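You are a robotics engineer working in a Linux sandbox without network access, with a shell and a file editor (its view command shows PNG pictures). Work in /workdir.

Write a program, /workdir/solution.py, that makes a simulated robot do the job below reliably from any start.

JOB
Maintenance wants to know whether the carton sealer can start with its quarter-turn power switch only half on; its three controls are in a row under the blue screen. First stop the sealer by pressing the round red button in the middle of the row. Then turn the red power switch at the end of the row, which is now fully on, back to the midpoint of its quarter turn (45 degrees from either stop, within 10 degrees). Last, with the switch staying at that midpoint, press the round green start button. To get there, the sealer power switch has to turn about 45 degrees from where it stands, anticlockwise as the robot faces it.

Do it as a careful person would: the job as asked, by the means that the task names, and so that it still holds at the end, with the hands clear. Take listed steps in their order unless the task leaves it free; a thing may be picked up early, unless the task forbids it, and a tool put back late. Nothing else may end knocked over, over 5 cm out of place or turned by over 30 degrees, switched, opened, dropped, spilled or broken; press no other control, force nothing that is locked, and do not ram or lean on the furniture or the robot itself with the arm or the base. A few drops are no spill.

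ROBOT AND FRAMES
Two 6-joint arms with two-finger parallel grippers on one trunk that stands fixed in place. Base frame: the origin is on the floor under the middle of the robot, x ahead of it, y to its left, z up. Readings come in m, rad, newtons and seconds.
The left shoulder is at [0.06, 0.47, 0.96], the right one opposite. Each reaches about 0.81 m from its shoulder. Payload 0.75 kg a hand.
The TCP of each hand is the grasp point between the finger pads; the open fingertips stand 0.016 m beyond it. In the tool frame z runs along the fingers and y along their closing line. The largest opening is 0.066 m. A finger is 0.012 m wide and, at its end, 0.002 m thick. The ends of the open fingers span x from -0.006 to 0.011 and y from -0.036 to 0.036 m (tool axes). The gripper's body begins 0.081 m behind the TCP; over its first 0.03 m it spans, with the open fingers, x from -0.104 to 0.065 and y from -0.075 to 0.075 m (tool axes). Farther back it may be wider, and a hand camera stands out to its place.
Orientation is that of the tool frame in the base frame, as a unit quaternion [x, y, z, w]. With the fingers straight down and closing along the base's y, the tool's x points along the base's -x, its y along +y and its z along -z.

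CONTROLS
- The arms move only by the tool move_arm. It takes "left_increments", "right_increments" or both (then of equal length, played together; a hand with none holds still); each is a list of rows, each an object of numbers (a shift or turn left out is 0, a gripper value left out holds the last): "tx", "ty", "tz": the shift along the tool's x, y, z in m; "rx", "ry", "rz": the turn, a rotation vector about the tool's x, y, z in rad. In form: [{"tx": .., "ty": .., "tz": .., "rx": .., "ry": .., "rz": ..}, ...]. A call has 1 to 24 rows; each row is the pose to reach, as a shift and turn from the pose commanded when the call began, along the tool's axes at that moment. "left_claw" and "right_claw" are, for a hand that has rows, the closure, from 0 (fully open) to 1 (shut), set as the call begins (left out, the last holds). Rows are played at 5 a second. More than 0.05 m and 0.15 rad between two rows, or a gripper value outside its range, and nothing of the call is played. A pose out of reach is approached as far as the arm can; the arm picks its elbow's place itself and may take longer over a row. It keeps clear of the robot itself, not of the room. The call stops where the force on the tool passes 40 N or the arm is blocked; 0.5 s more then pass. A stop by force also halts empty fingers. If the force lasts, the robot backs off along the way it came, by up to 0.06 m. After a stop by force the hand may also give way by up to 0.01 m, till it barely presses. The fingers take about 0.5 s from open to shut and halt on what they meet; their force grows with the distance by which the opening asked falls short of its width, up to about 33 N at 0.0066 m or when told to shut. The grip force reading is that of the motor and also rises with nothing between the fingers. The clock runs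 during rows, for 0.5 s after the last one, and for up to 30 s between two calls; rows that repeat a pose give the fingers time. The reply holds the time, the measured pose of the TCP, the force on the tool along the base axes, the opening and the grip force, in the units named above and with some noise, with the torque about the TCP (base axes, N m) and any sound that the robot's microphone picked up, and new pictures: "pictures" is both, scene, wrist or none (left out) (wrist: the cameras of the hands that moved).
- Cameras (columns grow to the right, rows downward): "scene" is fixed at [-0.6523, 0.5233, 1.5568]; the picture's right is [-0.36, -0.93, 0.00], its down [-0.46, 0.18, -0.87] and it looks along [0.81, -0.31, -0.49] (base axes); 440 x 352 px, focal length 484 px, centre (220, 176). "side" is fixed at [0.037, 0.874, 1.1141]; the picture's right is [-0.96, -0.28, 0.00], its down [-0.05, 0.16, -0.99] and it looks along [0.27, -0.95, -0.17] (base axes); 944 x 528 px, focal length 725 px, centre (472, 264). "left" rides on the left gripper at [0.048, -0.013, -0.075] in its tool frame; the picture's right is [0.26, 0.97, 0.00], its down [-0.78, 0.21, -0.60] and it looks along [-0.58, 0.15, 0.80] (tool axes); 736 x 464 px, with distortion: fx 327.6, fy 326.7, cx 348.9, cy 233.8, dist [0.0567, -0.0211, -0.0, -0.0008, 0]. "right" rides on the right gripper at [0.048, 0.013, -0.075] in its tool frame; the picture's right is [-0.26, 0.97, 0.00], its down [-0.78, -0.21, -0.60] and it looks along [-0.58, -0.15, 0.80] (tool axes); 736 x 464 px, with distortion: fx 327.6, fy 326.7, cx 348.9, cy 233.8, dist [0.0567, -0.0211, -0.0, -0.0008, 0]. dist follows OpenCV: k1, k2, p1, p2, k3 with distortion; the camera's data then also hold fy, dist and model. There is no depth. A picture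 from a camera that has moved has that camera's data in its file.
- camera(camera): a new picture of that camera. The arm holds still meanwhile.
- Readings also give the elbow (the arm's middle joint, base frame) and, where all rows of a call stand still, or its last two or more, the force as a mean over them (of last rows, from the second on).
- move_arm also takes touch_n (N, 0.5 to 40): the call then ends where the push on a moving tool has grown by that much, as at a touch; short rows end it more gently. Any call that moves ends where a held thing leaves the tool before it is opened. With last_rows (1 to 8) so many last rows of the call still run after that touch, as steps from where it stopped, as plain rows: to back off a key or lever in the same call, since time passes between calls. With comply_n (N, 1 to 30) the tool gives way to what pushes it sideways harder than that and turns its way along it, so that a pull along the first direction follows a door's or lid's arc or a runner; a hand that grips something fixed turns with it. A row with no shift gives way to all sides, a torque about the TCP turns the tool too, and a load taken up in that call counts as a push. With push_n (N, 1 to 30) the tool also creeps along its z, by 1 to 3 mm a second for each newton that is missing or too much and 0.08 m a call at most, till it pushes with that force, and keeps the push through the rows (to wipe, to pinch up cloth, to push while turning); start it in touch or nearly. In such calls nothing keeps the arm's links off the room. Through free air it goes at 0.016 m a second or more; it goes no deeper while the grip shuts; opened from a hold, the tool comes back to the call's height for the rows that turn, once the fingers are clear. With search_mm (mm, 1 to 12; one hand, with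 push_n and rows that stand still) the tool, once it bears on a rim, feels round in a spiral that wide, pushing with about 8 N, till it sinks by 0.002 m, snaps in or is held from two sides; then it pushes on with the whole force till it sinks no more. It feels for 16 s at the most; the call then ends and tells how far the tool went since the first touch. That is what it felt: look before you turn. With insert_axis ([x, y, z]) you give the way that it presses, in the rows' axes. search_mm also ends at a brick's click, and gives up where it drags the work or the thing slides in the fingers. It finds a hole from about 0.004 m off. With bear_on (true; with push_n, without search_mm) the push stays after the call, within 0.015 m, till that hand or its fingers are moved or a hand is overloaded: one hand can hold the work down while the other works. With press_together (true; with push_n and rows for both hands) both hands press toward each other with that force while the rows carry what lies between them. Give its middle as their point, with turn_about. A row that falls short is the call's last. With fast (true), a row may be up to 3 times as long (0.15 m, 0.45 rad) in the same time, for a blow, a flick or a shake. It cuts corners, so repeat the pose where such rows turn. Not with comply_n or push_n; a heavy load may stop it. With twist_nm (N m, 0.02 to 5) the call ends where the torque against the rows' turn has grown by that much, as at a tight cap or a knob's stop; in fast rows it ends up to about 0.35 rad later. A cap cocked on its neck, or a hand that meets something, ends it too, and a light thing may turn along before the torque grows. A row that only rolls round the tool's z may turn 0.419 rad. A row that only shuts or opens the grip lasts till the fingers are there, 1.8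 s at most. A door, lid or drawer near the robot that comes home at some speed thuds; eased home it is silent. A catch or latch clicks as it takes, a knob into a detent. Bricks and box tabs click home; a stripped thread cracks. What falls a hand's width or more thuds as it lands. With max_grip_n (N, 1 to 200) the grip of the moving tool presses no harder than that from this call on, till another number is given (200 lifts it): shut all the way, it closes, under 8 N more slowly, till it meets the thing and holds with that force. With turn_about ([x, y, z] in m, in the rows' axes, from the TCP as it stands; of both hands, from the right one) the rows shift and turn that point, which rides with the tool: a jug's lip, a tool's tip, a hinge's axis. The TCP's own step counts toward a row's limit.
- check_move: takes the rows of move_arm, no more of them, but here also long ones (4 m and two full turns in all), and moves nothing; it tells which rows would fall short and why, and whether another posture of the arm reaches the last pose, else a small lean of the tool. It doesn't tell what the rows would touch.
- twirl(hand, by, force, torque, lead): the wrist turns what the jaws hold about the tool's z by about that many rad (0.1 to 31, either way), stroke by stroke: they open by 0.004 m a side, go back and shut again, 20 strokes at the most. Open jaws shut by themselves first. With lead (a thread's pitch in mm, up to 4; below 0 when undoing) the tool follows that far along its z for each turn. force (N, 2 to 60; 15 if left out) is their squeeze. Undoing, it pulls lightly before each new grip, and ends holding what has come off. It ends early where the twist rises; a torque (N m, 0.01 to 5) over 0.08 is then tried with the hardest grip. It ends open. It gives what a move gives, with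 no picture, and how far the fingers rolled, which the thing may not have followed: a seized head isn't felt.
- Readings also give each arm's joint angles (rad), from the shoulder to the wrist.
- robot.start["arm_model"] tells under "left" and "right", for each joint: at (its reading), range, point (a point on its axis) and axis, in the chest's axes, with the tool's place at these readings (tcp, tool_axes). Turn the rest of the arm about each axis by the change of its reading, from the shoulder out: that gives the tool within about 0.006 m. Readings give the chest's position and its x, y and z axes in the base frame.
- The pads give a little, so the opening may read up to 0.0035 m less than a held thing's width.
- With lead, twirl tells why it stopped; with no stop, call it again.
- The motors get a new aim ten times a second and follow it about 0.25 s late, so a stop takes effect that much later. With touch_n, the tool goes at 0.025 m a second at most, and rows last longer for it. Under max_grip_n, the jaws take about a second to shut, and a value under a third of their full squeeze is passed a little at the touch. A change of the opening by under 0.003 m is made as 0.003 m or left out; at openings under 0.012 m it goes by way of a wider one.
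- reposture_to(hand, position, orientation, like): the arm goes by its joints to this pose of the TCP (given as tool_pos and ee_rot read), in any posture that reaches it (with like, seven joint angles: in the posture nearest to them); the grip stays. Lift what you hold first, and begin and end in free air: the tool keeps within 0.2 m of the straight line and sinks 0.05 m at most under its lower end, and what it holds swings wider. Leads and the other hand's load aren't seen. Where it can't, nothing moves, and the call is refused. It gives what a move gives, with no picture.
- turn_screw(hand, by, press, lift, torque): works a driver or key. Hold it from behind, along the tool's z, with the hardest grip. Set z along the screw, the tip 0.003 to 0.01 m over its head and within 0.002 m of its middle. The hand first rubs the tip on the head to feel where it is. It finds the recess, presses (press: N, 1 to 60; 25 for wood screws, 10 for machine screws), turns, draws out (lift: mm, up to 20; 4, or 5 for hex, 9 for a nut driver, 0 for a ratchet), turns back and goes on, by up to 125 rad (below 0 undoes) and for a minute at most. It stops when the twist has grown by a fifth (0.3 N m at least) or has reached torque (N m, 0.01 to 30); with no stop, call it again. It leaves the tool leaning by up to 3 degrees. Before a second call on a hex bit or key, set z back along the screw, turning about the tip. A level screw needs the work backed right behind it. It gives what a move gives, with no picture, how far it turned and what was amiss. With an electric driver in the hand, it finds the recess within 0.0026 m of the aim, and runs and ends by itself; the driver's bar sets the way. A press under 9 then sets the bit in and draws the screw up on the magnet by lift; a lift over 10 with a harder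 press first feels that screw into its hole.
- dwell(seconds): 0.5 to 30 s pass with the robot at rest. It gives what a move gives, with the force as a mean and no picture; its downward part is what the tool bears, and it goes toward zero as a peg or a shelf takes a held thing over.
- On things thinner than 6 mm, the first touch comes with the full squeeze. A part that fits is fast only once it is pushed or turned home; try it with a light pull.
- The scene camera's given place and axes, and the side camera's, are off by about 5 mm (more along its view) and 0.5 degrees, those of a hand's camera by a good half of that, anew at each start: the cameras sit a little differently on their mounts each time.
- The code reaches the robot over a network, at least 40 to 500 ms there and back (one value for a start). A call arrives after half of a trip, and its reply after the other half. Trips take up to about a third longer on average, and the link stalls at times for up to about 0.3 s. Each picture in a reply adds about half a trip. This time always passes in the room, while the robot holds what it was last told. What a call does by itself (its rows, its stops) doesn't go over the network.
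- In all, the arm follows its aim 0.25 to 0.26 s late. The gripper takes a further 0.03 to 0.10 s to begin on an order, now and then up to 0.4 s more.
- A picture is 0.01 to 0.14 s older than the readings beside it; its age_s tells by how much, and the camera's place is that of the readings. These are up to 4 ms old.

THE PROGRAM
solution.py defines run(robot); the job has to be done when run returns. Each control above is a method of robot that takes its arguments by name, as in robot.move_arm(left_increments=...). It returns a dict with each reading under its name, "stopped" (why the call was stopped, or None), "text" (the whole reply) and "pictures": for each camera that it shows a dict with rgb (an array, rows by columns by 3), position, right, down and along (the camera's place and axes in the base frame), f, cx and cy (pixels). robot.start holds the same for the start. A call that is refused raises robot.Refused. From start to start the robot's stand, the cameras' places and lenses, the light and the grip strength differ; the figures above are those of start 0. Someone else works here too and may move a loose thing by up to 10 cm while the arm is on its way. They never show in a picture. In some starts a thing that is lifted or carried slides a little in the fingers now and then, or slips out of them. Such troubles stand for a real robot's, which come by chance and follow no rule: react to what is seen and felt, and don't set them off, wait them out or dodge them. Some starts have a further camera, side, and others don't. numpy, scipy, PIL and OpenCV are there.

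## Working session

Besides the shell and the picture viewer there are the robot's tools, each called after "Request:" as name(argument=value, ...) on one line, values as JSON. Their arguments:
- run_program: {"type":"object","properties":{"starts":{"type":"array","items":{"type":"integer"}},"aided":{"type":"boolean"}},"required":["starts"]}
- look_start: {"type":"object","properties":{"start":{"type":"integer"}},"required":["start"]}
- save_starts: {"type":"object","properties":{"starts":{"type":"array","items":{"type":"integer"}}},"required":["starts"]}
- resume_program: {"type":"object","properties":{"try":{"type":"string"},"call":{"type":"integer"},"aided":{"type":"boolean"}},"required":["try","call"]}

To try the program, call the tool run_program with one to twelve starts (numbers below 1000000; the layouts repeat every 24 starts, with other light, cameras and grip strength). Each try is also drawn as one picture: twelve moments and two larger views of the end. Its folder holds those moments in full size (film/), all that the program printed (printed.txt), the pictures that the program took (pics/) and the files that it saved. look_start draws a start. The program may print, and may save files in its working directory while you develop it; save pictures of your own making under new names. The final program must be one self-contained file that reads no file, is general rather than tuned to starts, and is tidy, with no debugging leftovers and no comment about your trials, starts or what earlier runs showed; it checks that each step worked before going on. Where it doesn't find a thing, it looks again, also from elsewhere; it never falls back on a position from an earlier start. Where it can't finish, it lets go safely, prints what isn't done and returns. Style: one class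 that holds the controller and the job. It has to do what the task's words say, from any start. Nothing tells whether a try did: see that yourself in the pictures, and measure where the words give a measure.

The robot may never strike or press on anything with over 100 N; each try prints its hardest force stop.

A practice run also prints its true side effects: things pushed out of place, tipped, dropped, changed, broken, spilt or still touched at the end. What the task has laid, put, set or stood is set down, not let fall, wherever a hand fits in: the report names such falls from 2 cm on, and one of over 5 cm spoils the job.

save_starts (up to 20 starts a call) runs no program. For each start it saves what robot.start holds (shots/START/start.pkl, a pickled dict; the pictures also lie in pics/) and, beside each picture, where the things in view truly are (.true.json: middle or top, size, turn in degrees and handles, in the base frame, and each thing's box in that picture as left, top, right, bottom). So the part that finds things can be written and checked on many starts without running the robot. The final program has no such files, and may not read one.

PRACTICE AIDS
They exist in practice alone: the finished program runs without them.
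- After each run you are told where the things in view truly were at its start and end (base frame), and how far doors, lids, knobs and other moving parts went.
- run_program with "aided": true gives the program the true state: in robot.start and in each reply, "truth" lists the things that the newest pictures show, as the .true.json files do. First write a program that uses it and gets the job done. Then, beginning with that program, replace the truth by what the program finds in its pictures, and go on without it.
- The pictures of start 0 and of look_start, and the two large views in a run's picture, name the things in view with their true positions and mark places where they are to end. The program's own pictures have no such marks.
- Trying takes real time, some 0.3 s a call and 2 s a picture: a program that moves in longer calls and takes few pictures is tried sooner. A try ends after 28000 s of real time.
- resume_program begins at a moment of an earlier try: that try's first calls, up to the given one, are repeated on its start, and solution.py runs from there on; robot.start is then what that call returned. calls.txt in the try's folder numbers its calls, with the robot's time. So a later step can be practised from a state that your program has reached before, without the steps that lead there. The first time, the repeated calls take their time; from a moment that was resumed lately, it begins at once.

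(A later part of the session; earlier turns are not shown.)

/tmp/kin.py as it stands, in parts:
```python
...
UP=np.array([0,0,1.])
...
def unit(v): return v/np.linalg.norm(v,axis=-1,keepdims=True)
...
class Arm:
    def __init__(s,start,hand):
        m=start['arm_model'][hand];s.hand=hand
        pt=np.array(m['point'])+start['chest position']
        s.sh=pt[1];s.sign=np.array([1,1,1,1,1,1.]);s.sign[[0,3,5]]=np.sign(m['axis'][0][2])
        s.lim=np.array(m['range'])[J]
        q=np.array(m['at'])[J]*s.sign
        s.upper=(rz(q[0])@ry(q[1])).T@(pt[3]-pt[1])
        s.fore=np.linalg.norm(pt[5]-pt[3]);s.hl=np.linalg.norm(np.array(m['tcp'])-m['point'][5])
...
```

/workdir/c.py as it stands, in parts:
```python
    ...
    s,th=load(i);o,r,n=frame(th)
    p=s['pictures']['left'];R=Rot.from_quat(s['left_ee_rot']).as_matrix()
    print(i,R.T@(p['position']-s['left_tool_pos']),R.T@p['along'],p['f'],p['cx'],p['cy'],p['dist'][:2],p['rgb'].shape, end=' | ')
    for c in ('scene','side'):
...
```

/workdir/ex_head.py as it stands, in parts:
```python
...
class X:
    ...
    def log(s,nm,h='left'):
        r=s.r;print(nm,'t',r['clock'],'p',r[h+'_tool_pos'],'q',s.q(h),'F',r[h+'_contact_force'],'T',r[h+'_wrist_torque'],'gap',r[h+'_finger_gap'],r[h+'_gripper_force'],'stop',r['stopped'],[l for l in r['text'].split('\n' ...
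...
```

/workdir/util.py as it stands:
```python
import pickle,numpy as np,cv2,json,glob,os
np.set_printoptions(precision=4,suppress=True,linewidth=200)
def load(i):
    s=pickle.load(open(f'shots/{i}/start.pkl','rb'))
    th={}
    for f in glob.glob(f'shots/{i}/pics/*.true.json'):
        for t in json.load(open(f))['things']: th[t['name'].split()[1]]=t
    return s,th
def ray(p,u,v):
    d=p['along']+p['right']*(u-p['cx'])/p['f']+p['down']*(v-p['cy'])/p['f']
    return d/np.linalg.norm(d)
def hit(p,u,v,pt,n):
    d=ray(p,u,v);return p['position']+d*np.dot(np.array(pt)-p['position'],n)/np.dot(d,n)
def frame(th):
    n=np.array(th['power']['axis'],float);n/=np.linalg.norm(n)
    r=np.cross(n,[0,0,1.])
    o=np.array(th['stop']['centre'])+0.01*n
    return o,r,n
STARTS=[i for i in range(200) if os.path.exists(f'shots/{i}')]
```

```bash
cd /workdir; cat > dims.py <<'E'
from util import *
from kin import *
from scipy.optimize import least_squares
def readpic(f):
    p=json.load(open(f[:-4]+'.json'));p={k:(np.array(v) if isinstance(v,list) else v) for k,v in p.items()};p['rgb']=cv2.imread(f)[:,:,::-1].copy();return p
def flat(p,px):
    K=np.array([[p['f'],0,p['cx']],[0,p.get('fy',p['f']),p['cy']],[0,0,1]])
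    return cv2.undistortPoints(px.reshape(-1,1,2).astype(float),K,np.asarray(p.get('dist',np.zeros(5)),float))[:,0]*p['f']
def proj(p,X):
    d=(X-p['position'])@np.stack([p['right'],p['down'],p['along']],1);return d[...,:2]/d[...,2:]*p['f']
def gap(pts,corners):
    h=corners[cv2.convexHull(corners.astype(np.float32),returnPoints=False)[:,0]]
    e=unit(np.roll(h,-1,0)-h);nn=np.stack([e[:,1],-e[:,0]],1)
    return (pts@nn.T-(nn*h).sum(1)).max(1)
def cyl(u,r,h0,h1):
    a=np.linspace(0,2*np.pi,24,endpoint=False);return np.array([[u+r*np.cos(t),r*np.sin(t),h] for t in a for h in (h0,h1)])
def box(u0,u1,v0,v1,*hs): return np.array([[u,v,h] for u in (u0,u1) for v in (v0,v1) for h in hs])
def edges(m):
    m=m.astype(np.int8)
    y,x=np.nonzero(np.diff(m,axis=1));a=np.stack([x+.5,y],1)
    y,x=np.nonzero(np.diff(m,axis=0));return np.vstack([a,np.stack([x,y+.5],1)])
def masks(p):
    im=cv2.GaussianBlur(p['rgb'].astype(np.float32),(0,0),.7);R,G,B=im.transpose(2,0,1)
    red=((R-G)/(R+G+1)>.17)&(R>60)&(B>G-.12*R)
    green=((G-R)/(R+G+1)>.06)&(G>100)&(G>B)
    bl=(B-R>.1*(B+R))&(B>G+10)&(B>120);blue=bl&(B>.75*np.median(B[bl]))
    k=np.ones((3,3),np.uint8)
    return [cv2.morphologyEx(m.astype(np.uint8),cv2.MORPH_OPEN,k) for m in (red,green,blue)]
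if __name__=='__main__':
    fs=[f'runs/003_start0/pics/{k}_left.png' for k in ('008','011','015')]+[f'runs/005_start0/pics/{k}_left.png' for k in ('012','014','015','017','018','026','027','029')]
    data=[]
    for f in fs:
        if not os.path.exists(f): continue
        p=readpic(f);data.append((p,[flat(p,edges(m))[::3] for m in masks(p)],np.array([.369,.265,.885]),np.array([[0,-1,0],[0,0,1],[-1,0,0.]]).T))
    for i in (0,2,11,18,23,14,16,8,5,7,9,13,17,20,21):
        s,th=load(i);o,r,n=frame(th);p=s['pictures']['side'];data.append((p,[flat(p,edges(m))[::3] for m in masks(p)],o,np.stack([r,UP,-n],1)))
    names='rstop rstart rdisk hdisk bl bt u0 u1 v0 v1 hs ms me mt hb'.split()
    d0=np.array([.018,.016,.02,.008,.02,.005,-.174,.131,.092,.262,.01,.003,.018,.0015,.005])
    def res(d,x,D):
        p,(er,eg,eb),o,A=D;A=Rot.from_rotvec(x[3:]).as_matrix()@A;o=o+x[:3]
        P=lambda X:proj(p,o+X@A.T)
        a=np.minimum(gap(er,P(cyl(0,d[0],d[14],.016))),np.minimum(gap(er,P(cyl(.107,d[2],0,d[3]))),gap(er,P(box(.107-d[4],.107+d[4],-d[5],d[5],d[3],.028)))))
        m=gap(er,P(box(.107+d[11],.107+d[12],-d[13],d[13],.028)))
        a=np.where(np.abs(m)<np.abs(a),m,a) if p['f']<400 else a
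        return np.r_[a,gap(eg,P(cyl(-.103,d[1],d[14],.016))),gap(eb,P(box(*d[6:10],d[10])))]
    xs=[]
    for D in data:
        x=np.zeros(6)
        for sc in (20,8,3,1.5):
            x=least_squares(lambda x:np.r_[res(d0,x,D),x[:3]/.01,x[3:]/.04],x,loss='cauchy',f_scale=sc,x_scale=.01).x
        xs.append(x)
    from scipy.sparse import lil_matrix
    def full(z): return np.concatenate([np.r_[res(z[:15],z[15+6*k:21+6*k],D),z[15+6*k:18+6*k]/.01,z[18+6*k:21+6*k]/(.04 if D[0]['f']<400 else .003)] for k,D in enumerate(data)])
    z=np.r_[d0,np.concatenate(xs)]
    ns=[len(res(d0,x,D))+6 for x,D in zip(xs,data)];S=lil_matrix((sum(ns),len(z)));S[:,:15]=1;c=0
    for k,m in enumerate(ns): S[c:c+m,15+6*k:21+6*k]=1;c+=m
    for sc in (3,1.): z=least_squares(full,z,loss='cauchy',f_scale=sc,x_scale=.01,jac_sparsity=S,max_nfev=40).x
    print(dict(zip(names,z[:15].round(4).tolist())))
    for k,D in enumerate(data):
        x=z[15+6*k:21+6*k];r=res(z[:15],x,D);print(x[:3]*1000,np.degrees(x[3:]),len(r),(abs(r)<1.5).mean().round(2))
E
time python3 dims.py
```

```text
Traceback (most recent call last):
  File "/workdir/dims.py", line 34, in <module>
    p=readpic(f);data.append((p,[flat(p,edges(m))[::3] for m in masks(p)],np.array([.369,.265,.885]),np.array([[0,-1,0],[0,0,1],[-1,0,0.]]).T))
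                                 ~~~~^^^^^^^^^^^^
  File "/workdir/dims.py", line 8, in flat
    return cv2.undistortPoints(px.reshape(-1,1,2).astype(float),K,np.asarray(p.get('dist',np.zeros(5)),float))[:,0]*p['f']
           ~~~~~~~~~~~~~~~~~~~^^^^^^^^^^^^^^^^^^^^^^^^^^^^^^^^^^^^^^^^^^^^^^^^^^^^^^^^^^^^^^^^^^^^^^^^^^^^^^^^
cv2.error: OpenCV(4.12.0) /io/opencv/modules/calib3d/src/undistort.dispatch.cpp:347: error: (-215:Assertion failed) CV_IS_MAT(_src) && CV_IS_MAT(_dst) && (_src->rows == 1 || _src->cols == 1) && (_dst->rows == 1 || _dst->cols == 1) && _src->cols + _src->rows - 1 == _dst->rows + _dst->cols - 1 && (CV_MAT_TYPE(_src->type) == CV_32FC2 || CV_MAT_TYPE(_src->type) == CV_64FC2) && (CV_MAT_TYPE(_dst->type) == CV_32FC2 || CV_MAT_TYPE(_dst->type) == CV_64FC2) in function 'cvUndistortPointsInternal'


real	0m0.685s
user	0m0.729s
sys	0m0.086s
```

```bash
cd /workdir; sed -i 's/^def flat(p,px):/def flat(p,px):\n    if not len(px): return np.zeros((0,2))/' dims.py; time python3 dims.py
```

```text
{'rstop': 0.0175, 'rstart': 0.0155, 'rdisk': 0.0196, 'hdisk': 0.008, 'bl': 0.0203, 'bt': 0.0044, 'u0': -0.174, 'u1': 0.1298, 'v0': 0.0934, 'v1': 0.2623, 'hs': 0.0101, 'ms': 0.0022, 'me': 0.0182, 'mt': 0.0021, 'hb': 0.0035}
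[  1.8773   7.0492 -20.0953] [-7.4062  2.8262  1.799 ] 845 0.33
[  5.3751   3.6016 -20.2577] [-6.7133  9.705   2.8564] 542 0.53
[  7.8392   5.7724 -14.01  ] [-6.5362  3.4751  3.0924] 809 0.55
[  5.806    3.5216 -20.7927] [-6.873  10.2472  2.5896] 569 0.52
[ -7.3079  -3.7472 -24.3745] [-7.6701 11.8416 -2.3207] 791 0.19
[  5.8061   2.0175 -25.9464] [-6.9951 -4.6495  0.2256] 683 0.4
[  6.7283   2.7858 -25.3078] [-6.2327 -4.5417  2.743 ] 635 0.43
[  6.6077   4.394  -24.5423] [-6.1837 -3.1043  2.7806] 618 0.52
[  4.6663   5.4843 -26.5176] [-5.1751  1.1386  0.4547] 563 0.43
[-10.8253  10.4669 -22.4593] [-9.3752 13.3878 10.6319] 514 0.32
[  2.6092   3.4546 -18.4234] [-7.5007  2.7896  1.2927] 849 0.34
[-0.2924  0.1407  6.1   ] [ 0.5917 -0.1845  0.2352] 507 0.57
[ 1.3086  6.683  -4.5757] [ 11.2727  11.9743 -11.6751] 568 0.38
[-10.1088   5.1606   6.5196] [ 18.7543  20.2426 -19.4573] 705 0.33
[65.3297 55.2553 -3.1759] [ 11.24   -13.0138  -1.4052] 1406 0.11
[-0.4337 -3.0584  3.2143] [4.6747 2.6185 3.1767] 415 0.5
[ 23.8817 -15.1415 -12.2693] [1.0993 6.7643 2.0567] 707 0.29
[  4.231  -10.2201  -1.4752] [ 1.2782  0.4353 -0.0896] 670 0.47
[ 3.469  -2.5379 -5.3767] [-1.7704  0.2959 -3.3323] 612 0.26
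[  5.4705 -18.4653  -4.1254] [ 1.3023 -0.1782  0.2892] 402 0.43
[0.1573 2.718  5.0536] [ 0.4438 -0.4468  0.3649] 467 0.84
[-3.5798  7.4108  7.7476] [ 0.3454 -0.4593  0.6125] 558 0.65
[0.8014 5.3725 7.578 ] [ 0.4494 -0.4493  0.6979] 413 0.73
[ 14.5318 -31.113   -4.1603] [ 4.8265 -3.3486  4.0561] 831 0.14
[-5.2742 -1.6331  5.6986] [-2.4399 -0.9193 -3.3061] 366 0.28
[5.2554 9.167  3.9463] [-0.1037 -0.9791  0.7785] 277 0.94
real	0m38.768s
user	0m46.658s
sys	0m0.212s
```

```bash
cd /workdir; cat > vm.py <<'E'
from dims import *
fs=[f'runs/003_start0/pics/{k}_left.png' for k in ('008','015')]+[f'runs/005_start0/pics/{k}_left.png' for k in ('018','027')]
a=[]
for f in fs:
    p=readpic(f);im=p['rgb'][:,:,::-1].copy()
    for m,c in zip(masks(p),((0,255,255),(255,0,255),(0,0,255))):
        e=edges(m).astype(int);im[e[:,1],e[:,0]]=c
    a.append(im)
cv2.imwrite('z.png',np.vstack([np.hstack(a[:2]),np.hstack(a[2:])]))
p=readpic(fs[0]);print(p['rgb'][[220,240,300,400,170,180,300,200],[300,400,300,300,100,300,560,150]])
E
python3 vm.py
```

```text
[[ 89  95 104]
 [ 76  82  87]
 [148 167 227]
 [145 167 235]
 [ 33  33  30]
 [129 127 120]
 [ 50  53  55]
 [ 41  44  48]]
```

View /workdir/z.png

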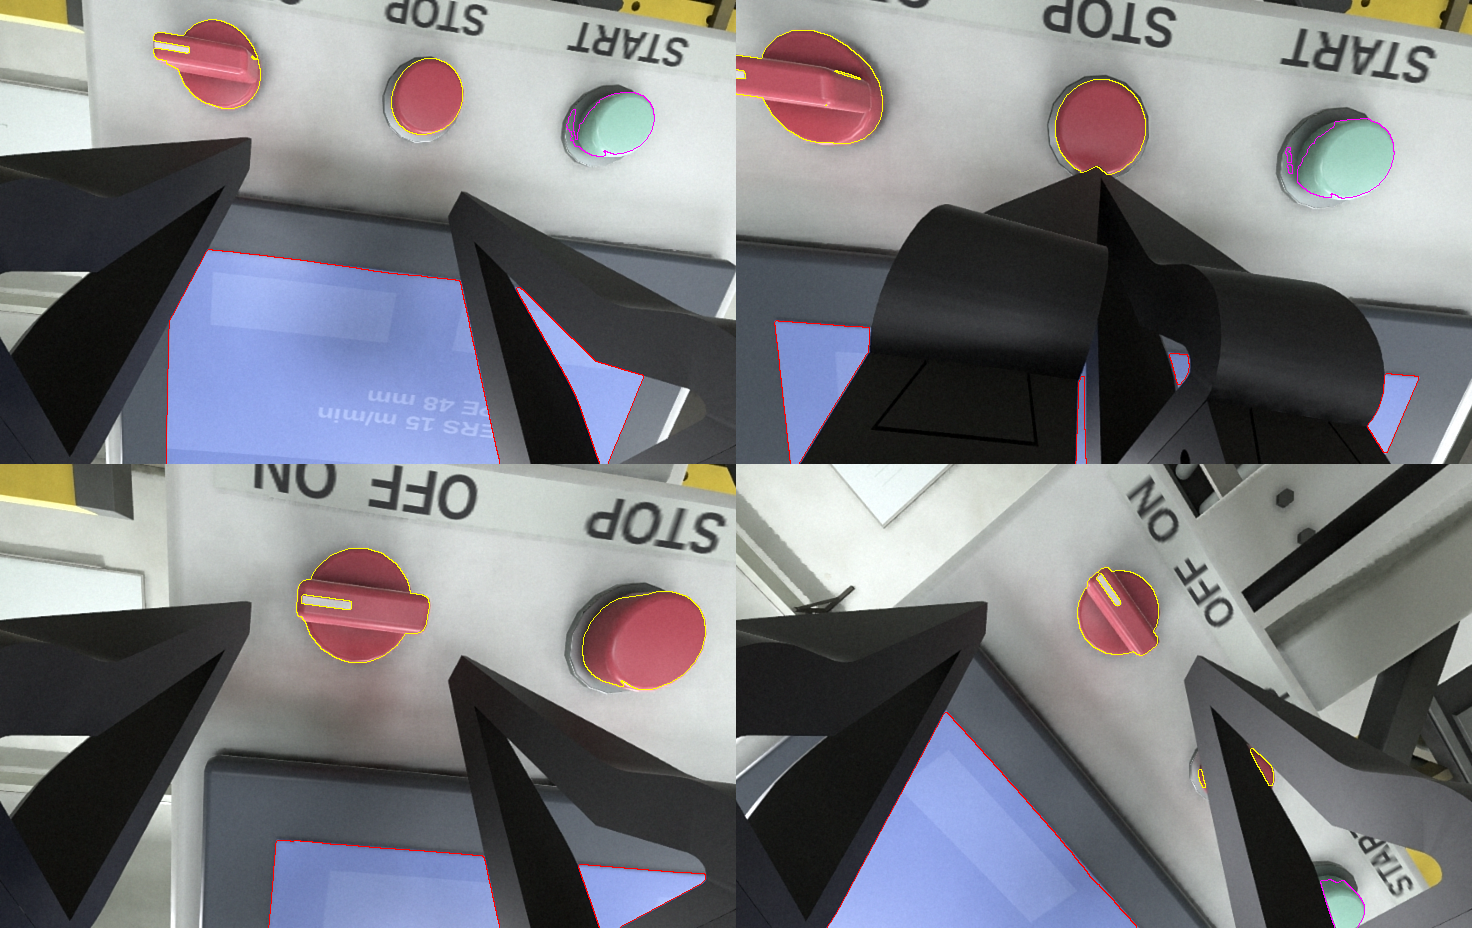

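```bash
cd /workdir; cat > dims2.py <<'E'
from dims import *
fs=[f'runs/003_start0/pics/{k}_left.png' for k in ('008','011','015')]+[f'runs/005_start0/pics/{k}_left.png' for k in ('012','014','015','017','018','026','027','029')]
data=[]
for f in fs:
    p=readpic(f);data.append((p,[flat(p,edges(m))[::2] for m in masks(p)],np.array([.369,.265,.885]),np.array([[0,-1,0],[0,0,1],[-1,0,0.]]).T))
for i in (0,2,11,18,23,16,8,5,7,9,13,17,20,21):
    s,th=load(i);o,r,n=frame(th);p=s['pictures']['side'];data.append((p,[flat(p,edges(m))[::2] for m in masks(p)],o,np.stack([r,UP,-n],1)))
names='rstop rstart rdisk hdisk bl bt u0 u1 v0 v1 hs ms me mt hb'.split()
d0=np.array([.0175,.0155,.0196,.008,.02,.0045,-.174,.13,.093,.262,.01,.003,.018,.002,.004])
def res(d,x,D):
    p,(er,eg,eb),o,A=D;T=Rot.from_rotvec(x[3:]).as_matrix();A=T@A;o=p['position']+T@(o-p['position'])+x[:3]
    P=lambda X:proj(p,o+X@A.T)
    a=np.minimum(gap(er,P(cyl(0,d[0],d[14],.016))),np.minimum(gap(er,P(cyl(.107,d[2],0,d[3]))),gap(er,P(box(.107-d[4],.107+d[4],-d[5],d[5],d[3],.028)))))
    m=gap(er,P(box(.107+d[11],.107+d[12],-d[13],d[13],.028)))
    a=np.where(np.abs(m)<np.abs(a),m,a) if p['f']<400 else a
    return np.r_[a,gap(eg,P(cyl(-.103,d[1],d[14],.016))),gap(eb,P(box(*d[6:10],d[10])))]
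def sig(D): return np.r_[[.01]*3,[.07 if D[0]['f']<400 else .008]*3]
def jac(f,x):
    r=f(x);return r,np.stack([(f(x+e*1e-5)-r)/1e-5 for e in np.eye(len(x))],1)
xs=[]
for D in data:
    x=np.zeros(6);nb=len(D[1][2])
    for g in ((80,80,80,40,40,20,20,10,10,5,5,3,3) if D[0]['f']<400 else (20,20,10,10,5,5,3,3)):
        r,Jm=jac(lambda x:res(d0,x,D),x);w=np.clip(1-(r/g)**2,0,1)**2/g**2
        if g>20: w[len(r)-nb:]=0
        x=x-np.linalg.solve(Jm.T@(Jm*w[:,None])+np.diag(sig(D)**-2),Jm.T@(w*r)+x/sig(D)**2)
    xs.append(x)
d=d0.copy();N=15+6*len(data)
for g in (4,4,3,3,2,2,2):
    H=np.zeros((N,N));b=np.zeros(N);H[:15,:15]+=np.eye(15)/.01**2
    for k,D in enumerate(data):
        r,Jm=jac(lambda z:res(z[:15],z[15:],D),np.r_[d,xs[k]]);w=np.clip(1-(r/g)**2,0,1)**2/g**2
        ix=np.r_[0:15,15+6*k:21+6*k];H[np.ix_(ix,ix)]+=Jm.T@(Jm*w[:,None])+np.diag(np.r_[np.zeros(15),sig(D)**-2]);b[ix]+=Jm.T@(w*r)+np.r_[np.zeros(15),xs[k]/sig(D)**2]
    st=np.linalg.solve(H,b);d-=st[:15];xs=[x-st[15+6*k:21+6*k] for k,x in enumerate(xs)]
print(dict(zip(names,d.round(4).tolist())))
for x,D in zip(xs,data):
    r=res(d,x,D);print((x[:3]*1000).round(1),np.degrees(x[3:]).round(1),len(r),(abs(r)<1.5).mean().round(2),np.median(abs(r[abs(r)<3])).round(2))
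E
time python3 dims2.py
```

```text
{'rstop': 0.0173, 'rstart': 0.0157, 'rdisk': 0.0197, 'hdisk': 0.0073, 'bl': 0.0197, 'bt': 0.005, 'u0': -0.1719, 'u1': 0.1284, 'v0': 0.0967, 'v1': 0.2656, 'hs': 0.011, 'ms': 0.0037, 'me': 0.0185, 'mt': 0.0013, 'hb': 0.0028}
[ 8.1  1.6 -6.7] [-6.4  3.1  2.9] 1267 0.52 0.41
[ 7.9 -1.7 -9.1] [-6.4  1.6  2.7] 812 0.6 0.38
[ 9.1 -0.1 -4.9] [-6.6  3.1  2.9] 1213 0.58 0.34
[ 8.3 -1.5 -8. ] [-6.4  2.   2.7] 853 0.55 0.38
[ 8.4 -5.2 -7.8] [-6.5  1.8  2.4] 1185 0.61 0.31
[ 9.4 -1.7 -6.7] [-6.6  2.2  2.2] 1023 0.66 0.35
[ 9.8 -2.5 -5.4] [-6.5  2.6  2.4] 952 0.75 0.32
[ 9.6 -2.  -5.2] [-6.5  2.8  2.6] 925 0.78 0.34
[-0.4  3.2  6.1] [ 0.6  3.9 -1.6] 843 0.08 0.98
[ 8.5  2.8 -3.8] [-4.8  5.   3.2] 771 0.47 0.37
[ 8.3  0.1 -5.5] [-6.4  3.   2.3] 1272 0.53 0.43
[-2.4 -0.1  0.9] [-0.3 -0.2  0.2] 759 0.72 0.35
[ 0.8 10.8 -3.7] [ 0.  -0.2 -0.1] 850 0.49 0.32
[-1.2  2.2  1.9] [-0.4 -0.   0. ] 1056 0.31 0.41
[-5.3 -2.9  1.5] [ 0.3 -0.1 -0.1] 2107 0.22 0.33
[1.1 4.1 3.1] [-0.  -0.1 -0.3] 621 0.62 0.31
[ 2.9 -1.8 -6.9] [-0.4 -0.4 -0.2] 1003 0.52 0.39
[-0.7  7.9 -3.1] [-0.3  0.4 -0.4] 917 0.3 0.51
[ 2.3 -9.3  0.4] [ 0.1  0.2 -0. ] 603 0.53 0.52
[ 0.7 -0.7 -1.3] [-0.2 -0.1 -0.1] 699 0.92 0.28
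[-3.3  3.   2.2] [-0.2  0.1  0.1] 837 0.71 0.28
[-0.  1.  4.] [-0.1 -0.   0. ] 619 0.9 0.29
[ 10.1 -19.9  -2.5] [-0.1  0.1 -0.1] 1245 0.4 0.35
[ 5.2 17.8 -1.8] [ 0.4  0.3 -0.6] 548 0.41 0.55
[ 4.4  3.6 -3.3] [-0.3 -0.4 -0.3] 414 0.98 0.32
real	0m4.751s
user	0m4.817s
sys	0m0.104s
```

```bash
cd /workdir; cat > tips.py <<'E'
from dims import *
def jac(f,x):
    r=f(x);return r,np.stack([(f(x+e*1e-5)-r)/1e-5 for e in np.eye(len(x))],1)
def wedge(d,sgn):
    return np.array([[x,sgn*y,.016] for x in (d[0],d[1]) for y in (.033,.033+d[2])]+[[x,sgn*y,-.014] for x in (d[3],d[4]) for y in (.033,.033+d[5])])
d0=np.array([-.005,.007,.002,-.015,.017,.008])
data=[]
for i in STARTS:
  s,th=load(i)
  for h in ('left','right'):
    p=dict(s['pictures'][h]);R=Rot.from_quat(s[h+'_ee_rot']).as_matrix();t=np.array(s[h+'_tool_pos'])
    p['position']=R.T@(p['position']-t)
    for k in ('right','down','along'): p[k]=R.T@p[k]
    g=cv2.GaussianBlur(p['rgb'].max(2).astype(np.float32),(0,0),.7);E=[];ok=True
    for sgn in (-1,1):
        c=proj(p,np.array([0.001,sgn*.034,.016]))+[p['cx'],p['cy']];u,v=c.astype(int)
        win=g[v-35:v+36,u-35:u+36];hi,lo=np.percentile(win,[85,10])
        ok&=hi>2.5*lo
        E.append(flat(p,edges(win<(hi+lo)/2)+[u-35,v-35]))
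    if ok: data.append((i,h,p,E))
def res(d,x,D): return np.concatenate([gap(e,proj(D[2],wedge(d,sg)+x)) for e,sg in zip(D[3],(-1,1))])
d=d0.copy();xs=[np.zeros(3) for D in data];N=6+3*len(data)
for g in (30,30,20,20,10,10,10,6,6,4,4,3,3,3):
    H=np.zeros((N,N));b=np.zeros(N);H[:6,:6]+=np.eye(6)/.01**2
    for k,D in enumerate(data):
        r,Jm=jac(lambda z:res(z[:6],z[6:],D),np.r_[d,xs[k]]);w=np.clip(1-(r/g)**2,0,1)**2/g**2
        ix=np.r_[0:6,6+3*k:9+3*k];H[np.ix_(ix,ix)]+=Jm.T@(Jm*w[:,None])+np.diag(np.r_[np.zeros(6),[.003**-2]*3]);b[ix]+=Jm.T@(w*r)+np.r_[np.zeros(6),xs[k]/.003**2]
    st=np.linalg.solve(H,b);d-=st[:6];xs=[x-st[6+3*k:9+3*k] for k,x in enumerate(xs)]
print(d);ims=[]
for x,D in zip(xs,data):
    r=res(d,x,D)
    if D[0]<14:print(D[0],D[1],(x*1000).round(1),len(r),(abs(r)<1.5).mean().round(2))
    if len(ims)<16:
        p=D[2];im=p['rgb'][:,:,::-1].copy();im=cv2.resize(im,None,fx=3,fy=3,interpolation=cv2.INTER_CUBIC);cr=[]
        for sg in (-1,1):
            K=np.array([[p['f'],0,p['cx']],[0,p['fy'],p['cy']],[0,0,1]]);q=proj(p,wedge(d,sg)+x)/p['f']
            q=(cv2.projectPoints(np.c_[q,np.ones(8)],np.zeros(3),np.zeros(3),K,p['dist'])[0][:,0]+.5)*3-.5
            cv2.polylines(im,[cv2.convexHull(q.astype(np.int32))],True,(0,255,255),1);cr.append(cv2.getRectSubPix(im,(200,220),tuple(q[:4].mean(0))))
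        ims.append(np.hstack(cr))
print(np.mean(xs,0),np.std(xs,0),np.abs(xs).max(0),len(xs))
cv2.imwrite('z.png',np.vstack([np.hstack(ims[k:k+4]) for k in range(0,16,4)]))
E
python3 tips.py
```

```text
[-0.0082  0.0093 -0.0013  0.0086  0.0127  0.0228]
0 left [-0.4  3.1  1.2] 449 0.25
0 right [ 0.5  0.5 -3.6] 392 0.46
1 left [ 0.5 -3.7 -2.8] 515 0.19
1 right [-3.   0.9  2.7] 329 0.47
2 left [-0.3  0.3  4.4] 344 0.58
2 right [ 1.8  3.4 -1.6] 441 0.33
3 left [-0.  -3.2  1.3] 414 0.41
3 right [ 0.4  1.3 -1.1] 359 0.49
4 left [ 2.  -1.1 -4.1] 318 0.38
4 right [-0.  -0.9  3.4] 438 0.32
5 left [-1.4  0.9 -4.2] 303 0.57
5 right [-0.8  0.1 -2.1] 414 0.3
7 left [-2.6  1.5  1.3] 329 0.53
7 right [ 2.  -1.2 -4. ] 254 0.5
8 left [ 1.5 -2.1  1. ] 327 0.31
8 right [-1.4 -0.8  0.7] 526 0.23
9 left [ 2.3 -2.3 -5.7] 303 0.55
9 right [ 4.3  1.8 -4.6] 311 0.42
10 left [-0.5  0.1 -1.4] 340 0.27
10 right [0.1 0.2 1. ] 262 0.71
11 left [ 3.  -0.  -1.8] 322 0.49
12 left [-0.2  4.9  2.5] 334 0.31
12 right [-2.3  1.6  2.3] 259 0.71
13 left [ 0.6 -1.9  3. ] 336 0.56
13 right [ 0.4 -0.8 -3.9] 379 0.46
[ 0.      0.     -0.0005] [0.0021 0.002  0.0031] [0.0054 0.0052 0.0065] 69
```

View /workdir/z.png

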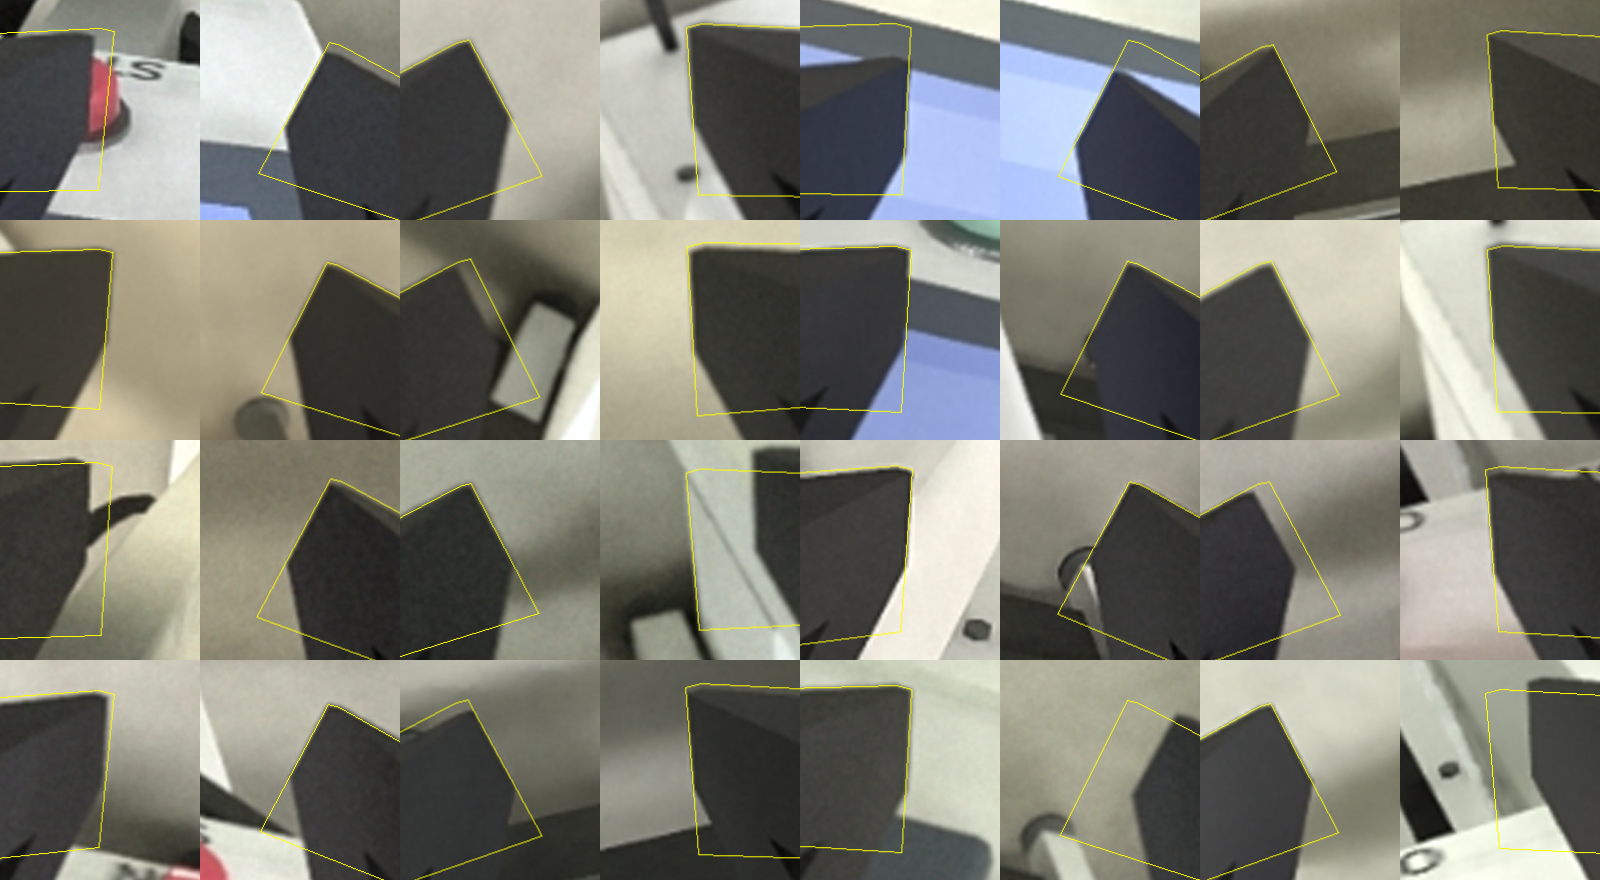

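```bash
cd /workdir; cat > tips2.py <<'E'
from dims import *
# outline near each tip of the left hand, as seen in start 0
OUT={-1:np.array([[200,140.5],[244,137],[251,139],[250,168],[228,207]]),1:np.array([[455,255],[449,218],[462,192.5],[466,192],[505,214]],float)}
def samples(poly):
    P=[];N=[]
    for a,b in zip(poly[:-1],poly[1:]):
        L=np.linalg.norm(b-a);e=(b-a)/L
        for t in np.arange(.5,L,1.5):P.append(a+e*t);N.append([e[1],-e[0]])
    return np.array(P),np.array(N)
def search(p,poly,w=30):
    g=np.log(cv2.GaussianBlur(p['rgb'].max(2).astype(np.float32),(0,0),.8)+10);P,N=samples(poly)
    S=sum(np.clip(cv2.getRectSubPix(g,(2*w+1,2*w+1),tuple(a+1.5*n))-cv2.getRectSubPix(g,(2*w+1,2*w+1),tuple(a-1.5*n)),-.3,.4) for a,n in zip(P,N))/len(P)
    v,u=np.unravel_index(S.argmax(),S.shape);return np.array([u-w,v-w]),S.max()
offs=[]
for i in STARTS:
    s,th=load(i);p=s['pictures']['left']
    o=[search(p,OUT[k]) for k in (-1,1)];offs.append([o[0][0],o[1][0]]);print(i,o[0][0],o[1][0],round(o[0][1],2),round(o[1][1],2),end=' ; ')
offs=np.array(offs);m=offs.mean(0);print('\n',m,offs.std(0))
p=dict(p);p['position']=np.array([.0483,-.0128,-.074]);R=Rot.from_quat(s['left_ee_rot']).as_matrix()
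for k in ('right','down','along'): p[k]=R.T@p[k]
for j,sg in enumerate((-1,1)):
    q=flat(p,OUT[sg]+m[j])/p['f']
    for a in q:
        d=p['along']+a[0]*p['right']+a[1]*p['down']
        print(sg,'on y',p['position']+d*(sg*.033-p['position'][1])/d[1],'on z',p['position']+d*(.016-p['position'][2])/d[2])
E
python3 tips2.py
```

```text
0 [0 1] [ 0 -1] 0.35 0.38 ; 1 [-18   6] [-17   6] 0.39 0.4 ; 2 [-1 -8] [ -9 -10] 0.4 0.4 ; 3 [-14  -9] [-17  -8] 0.39 0.28 ; 4 [-16  -4] [-3 -2] 0.36 0.4 ; 5 [-8  9] [-3  6] 0.4 0.36 ; 7 [1 8] [-5  3] 0.38 0.4 ; 8 [-9 -8] [ 4 -7] 0.32 0.4 ; 9 [-18  -5] [-7 -3] 0.4 0.4 ; 10 [-8  2] [0 1] 0.38 0.39 ; 11 [ -4 -10] [  1 -10] 0.4 0.4 ; 12 [12  1] [0 0] 0.26 0.4 ; 13 [ -8 -11] [-13 -10] 0.4 0.35 ; 14 [ 1 -2] [ 1 -2] 0.38 0.36 ; 16 [-3 15] [-9  8] 0.38 0.37 ; 17 [-5  3] [-5  2] 0.39 0.4 ; 18 [-17  -7] [-6 -6] 0.4 0.34 ; 19 [-6 -9] [ 3 -7] 0.4 0.37 ; 20 [-3 -7] [ 2 -8] 0.4 0.4 ; 21 [-17 -20] [ -5 -15] 0.39 0.4 ; 22 [-10 -12] [ 0 -9] 0.32 0.33 ; 23 [-17  -8] [-11  -9] 0.39 0.4 ; 24 [-6  8] [-6  6] 0.39 0.34 ; 25 [-13   5] [-10   3] 0.4 0.4 ; 26 [-17  -5] [-9 -3] 0.4 0.4 ; 27 [-3  2] [5 1] 0.37 0.37 ; 28 [-12   3] [-8  2] 0.4 0.4 ; 29 [-5 -2] [-5 -2] 0.4 0.26 ; 30 [-15  -5] [-9 -5] 0.38 0.4 ; 31 [-8 -1] [-8  0] 0.4 0.39 ; 32 [-19   2] [-19   3] 0.4 0.32 ; 33 [-1  2] [-10  -1] 0.31 0.4 ; 34 [-12   0] [-6 -2] 0.37 0.4 ; 35 [-16 -10] [ -5 -10] 0.4 0.4 ; 36 [-17  -6] [-8 -4] 0.33 0.4 ; 37 [-17  -4] [-11  -2] 0.39 0.36 ; 38 [2 9] [-1  6] 0.38 0.36 ; 39 [-15 -14] [ -5 -10] 0.4 0.4 ; 
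 [[-9.     -2.3947]
 [-5.6316 -2.6053]] [[7.3162 7.3611]
 [5.7189 5.6594]]
-1 on y [ 0.0219 -0.033  -0.0197] on z [ 0.0046 -0.0463  0.016 ]
-1 on y [ 0.0119 -0.033   0.009 ] on z [ 0.0088 -0.0347  0.016 ]
-1 on y [ 0.0084 -0.033   0.0168] on z [ 0.0088 -0.0328  0.016 ]
-1 on y [-0.0012 -0.033   0.018 ] on z [-0.0001 -0.0326  0.016 ]
-1 on y [-0.0022 -0.033  -0.0028] on z [-0.0156 -0.0383  0.016 ]
1 on y [-0.0054  0.033   0.0023] on z [-0.015   0.0412  0.016 ]
1 on y [-0.0016  0.033   0.017 ] on z [-0.001   0.0325  0.016 ]
1 on y [0.0081 0.033  0.0173] on z [0.0087 0.0323 0.016 ]
1 on y [0.0096 0.033  0.0151] on z [0.0092 0.0334 0.016 ]
1 on y [ 0.0163  0.033  -0.0075] on z [0.005  0.0492 0.016 ]
```

```bash
cd /workdir; cat > tips3.py <<'E'
from dims import *
from scipy.optimize import minimize
from scipy.ndimage import map_coordinates
def pix(p,X):
    K=np.array([[p['f'],0,p['cx']],[0,p['fy'],p['cy']],[0,0,1]]);q=proj(p,X)/p['f']
    return cv2.projectPoints(np.c_[q,np.ones(len(q))],np.zeros(3),np.zeros(3),K,p['dist'])[0][:,0]
def outline(d,sg): return np.array([[d[0],.033,0],[d[1],.033,.016],[d[2],.033,.016],[d[2]+d[5],.033+d[3],.016],[d[4],.04,0]])*[1,sg,1]
def samples(poly,sg):
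    P=[];N=[]
    for a,b,k in zip(poly[:-1],poly[1:],(12,14,3,16)):
        e=unit(b-a)
        for t in (np.arange(k)+.5)/k:P.append(a+(b-a)*t);N.append(np.array([e[1],-e[0]])*sg)
    return np.array(P),np.array(N)
data=[]
for i in STARTS[:24]:
  s,th=load(i)
  for h in ('left','right'):
    p=dict(s['pictures'][h]);R=Rot.from_quat(s[h+'_ee_rot']).as_matrix();t=np.array(s[h+'_tool_pos'])
    p['position']=R.T@(p['position']-t)
    for k in ('right','down','along'): p[k]=R.T@p[k]
    data.append((p,np.log(cv2.GaussianBlur(p['rgb'].max(2).astype(np.float32),(0,0),.8)+10)))
def search(p,g,d,sg,w=30):
    P,N=samples(pix(p,outline(d,sg)),sg)
    S=sum(np.tanh((cv2.getRectSubPix(g,(2*w+1,2*w+1),tuple(a+1.2*n))-cv2.getRectSubPix(g,(2*w+1,2*w+1),tuple(a-1.2*n)))/.5) for a,n in zip(P,N))/len(P)
    v,u=np.unravel_index(S.argmax(),S.shape);return np.array([u-w,v-w]),S.max()
d=np.array([-.004,-.0007,.0088,.002,.011,0])
def sc(d): return -np.mean([search(p,g,d,sg)[1] for p,g in data for sg in (-1,1)])
print(sc(d))
for it in range(3):
  for k in (0,1,3,4,5):
    c=[d+np.eye(6)[k]*e for e in (-.001,-.0004,0,.0004,.001)];d=min(c,key=sc)
  print(d,sc(d))
o=np.array([[search(p,g,d,sg)[0] for sg in (-1,1)] for p,g in data]);print(o[::2].mean(0),o[1::2].mean(0),o.std(0),np.abs(o).max(0))
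print(np.sort([search(p,g,d,sg)[1] for p,g in data for sg in (-1,1)]).round(2))
s,th=load(4);p=s['pictures']['side'];print(hit(p,697,316,[0,0,.833],[0,0,1]),hit(p,508,370,[0,.47,0],[0,1,0]),hit(p,615,370,[0,.47,0],[0,1,0]),hit(p,562,318,[0,.47,0],[0,1,0]))
for uv in ((250,131),(315,124),(268,455),(330,455),(220,143),(188,30)): print(hit(p,*uv,[0,.545,0],[0,1,0]))
E
time python3 tips3.py
```

```text
-0.64142996
[-0.004  -0.0017  0.0088  0.001   0.012  -0.0004] -0.7517788
[-0.0044 -0.0017  0.0088  0.0014  0.012  -0.0004] -0.7563756
[-0.0044 -0.0017  0.0088  0.0018  0.0124 -0.0004] -0.75822324
[[ 0.4167 -1.4167]
 [-1.0417 -1.1667]] [[ 0.9583 -0.7083]
 [ 2.0417 -2.0833]] [[7.3489 7.5757]
 [6.8678 7.1782]] [[23 20]
 [19 20]]
[0.33 0.42 0.42 0.49 0.51 0.51 0.51 0.52 0.53 0.53 0.56 0.59 0.59 0.61 0.64 0.64 0.65 0.65 0.68 0.68 0.69 0.69 0.71 0.71 0.71 0.71 0.72 0.72 0.73 0.73 0.74 0.74 0.75 0.75 0.75 0.76 0.76 0.76 0.76
 0.76 0.77 0.77 0.77 0.77 0.78 0.78 0.78 0.78 0.78 0.79 0.79 0.79 0.79 0.8  0.81 0.81 0.81 0.82 0.82 0.82 0.82 0.82 0.83 0.83 0.84 0.84 0.84 0.85 0.85 0.85 0.85 0.86 0.86 0.86 0.86 0.86 0.86 0.86
 0.86 0.87 0.87 0.88 0.88 0.88 0.89 0.89 0.89 0.89 0.89 0.9  0.9  0.9  0.91 0.91 0.91 0.93]
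[-0.2058 -0.0138  0.833 ] [0.1245 0.47   0.9135] [0.0013 0.47   0.9171] [0.0638 0.47   0.9784]
[0.3838 0.545  1.1911]
[0.3172 0.545  1.1982]
[0.3895 0.545  0.8347]
[0.319  0.545  0.8374]
[0.4156 0.545  1.179 ]
[0.4385 0.545  1.2878]
real	0m11.337s
user	0m11.048s
sys	0m0.289s
```

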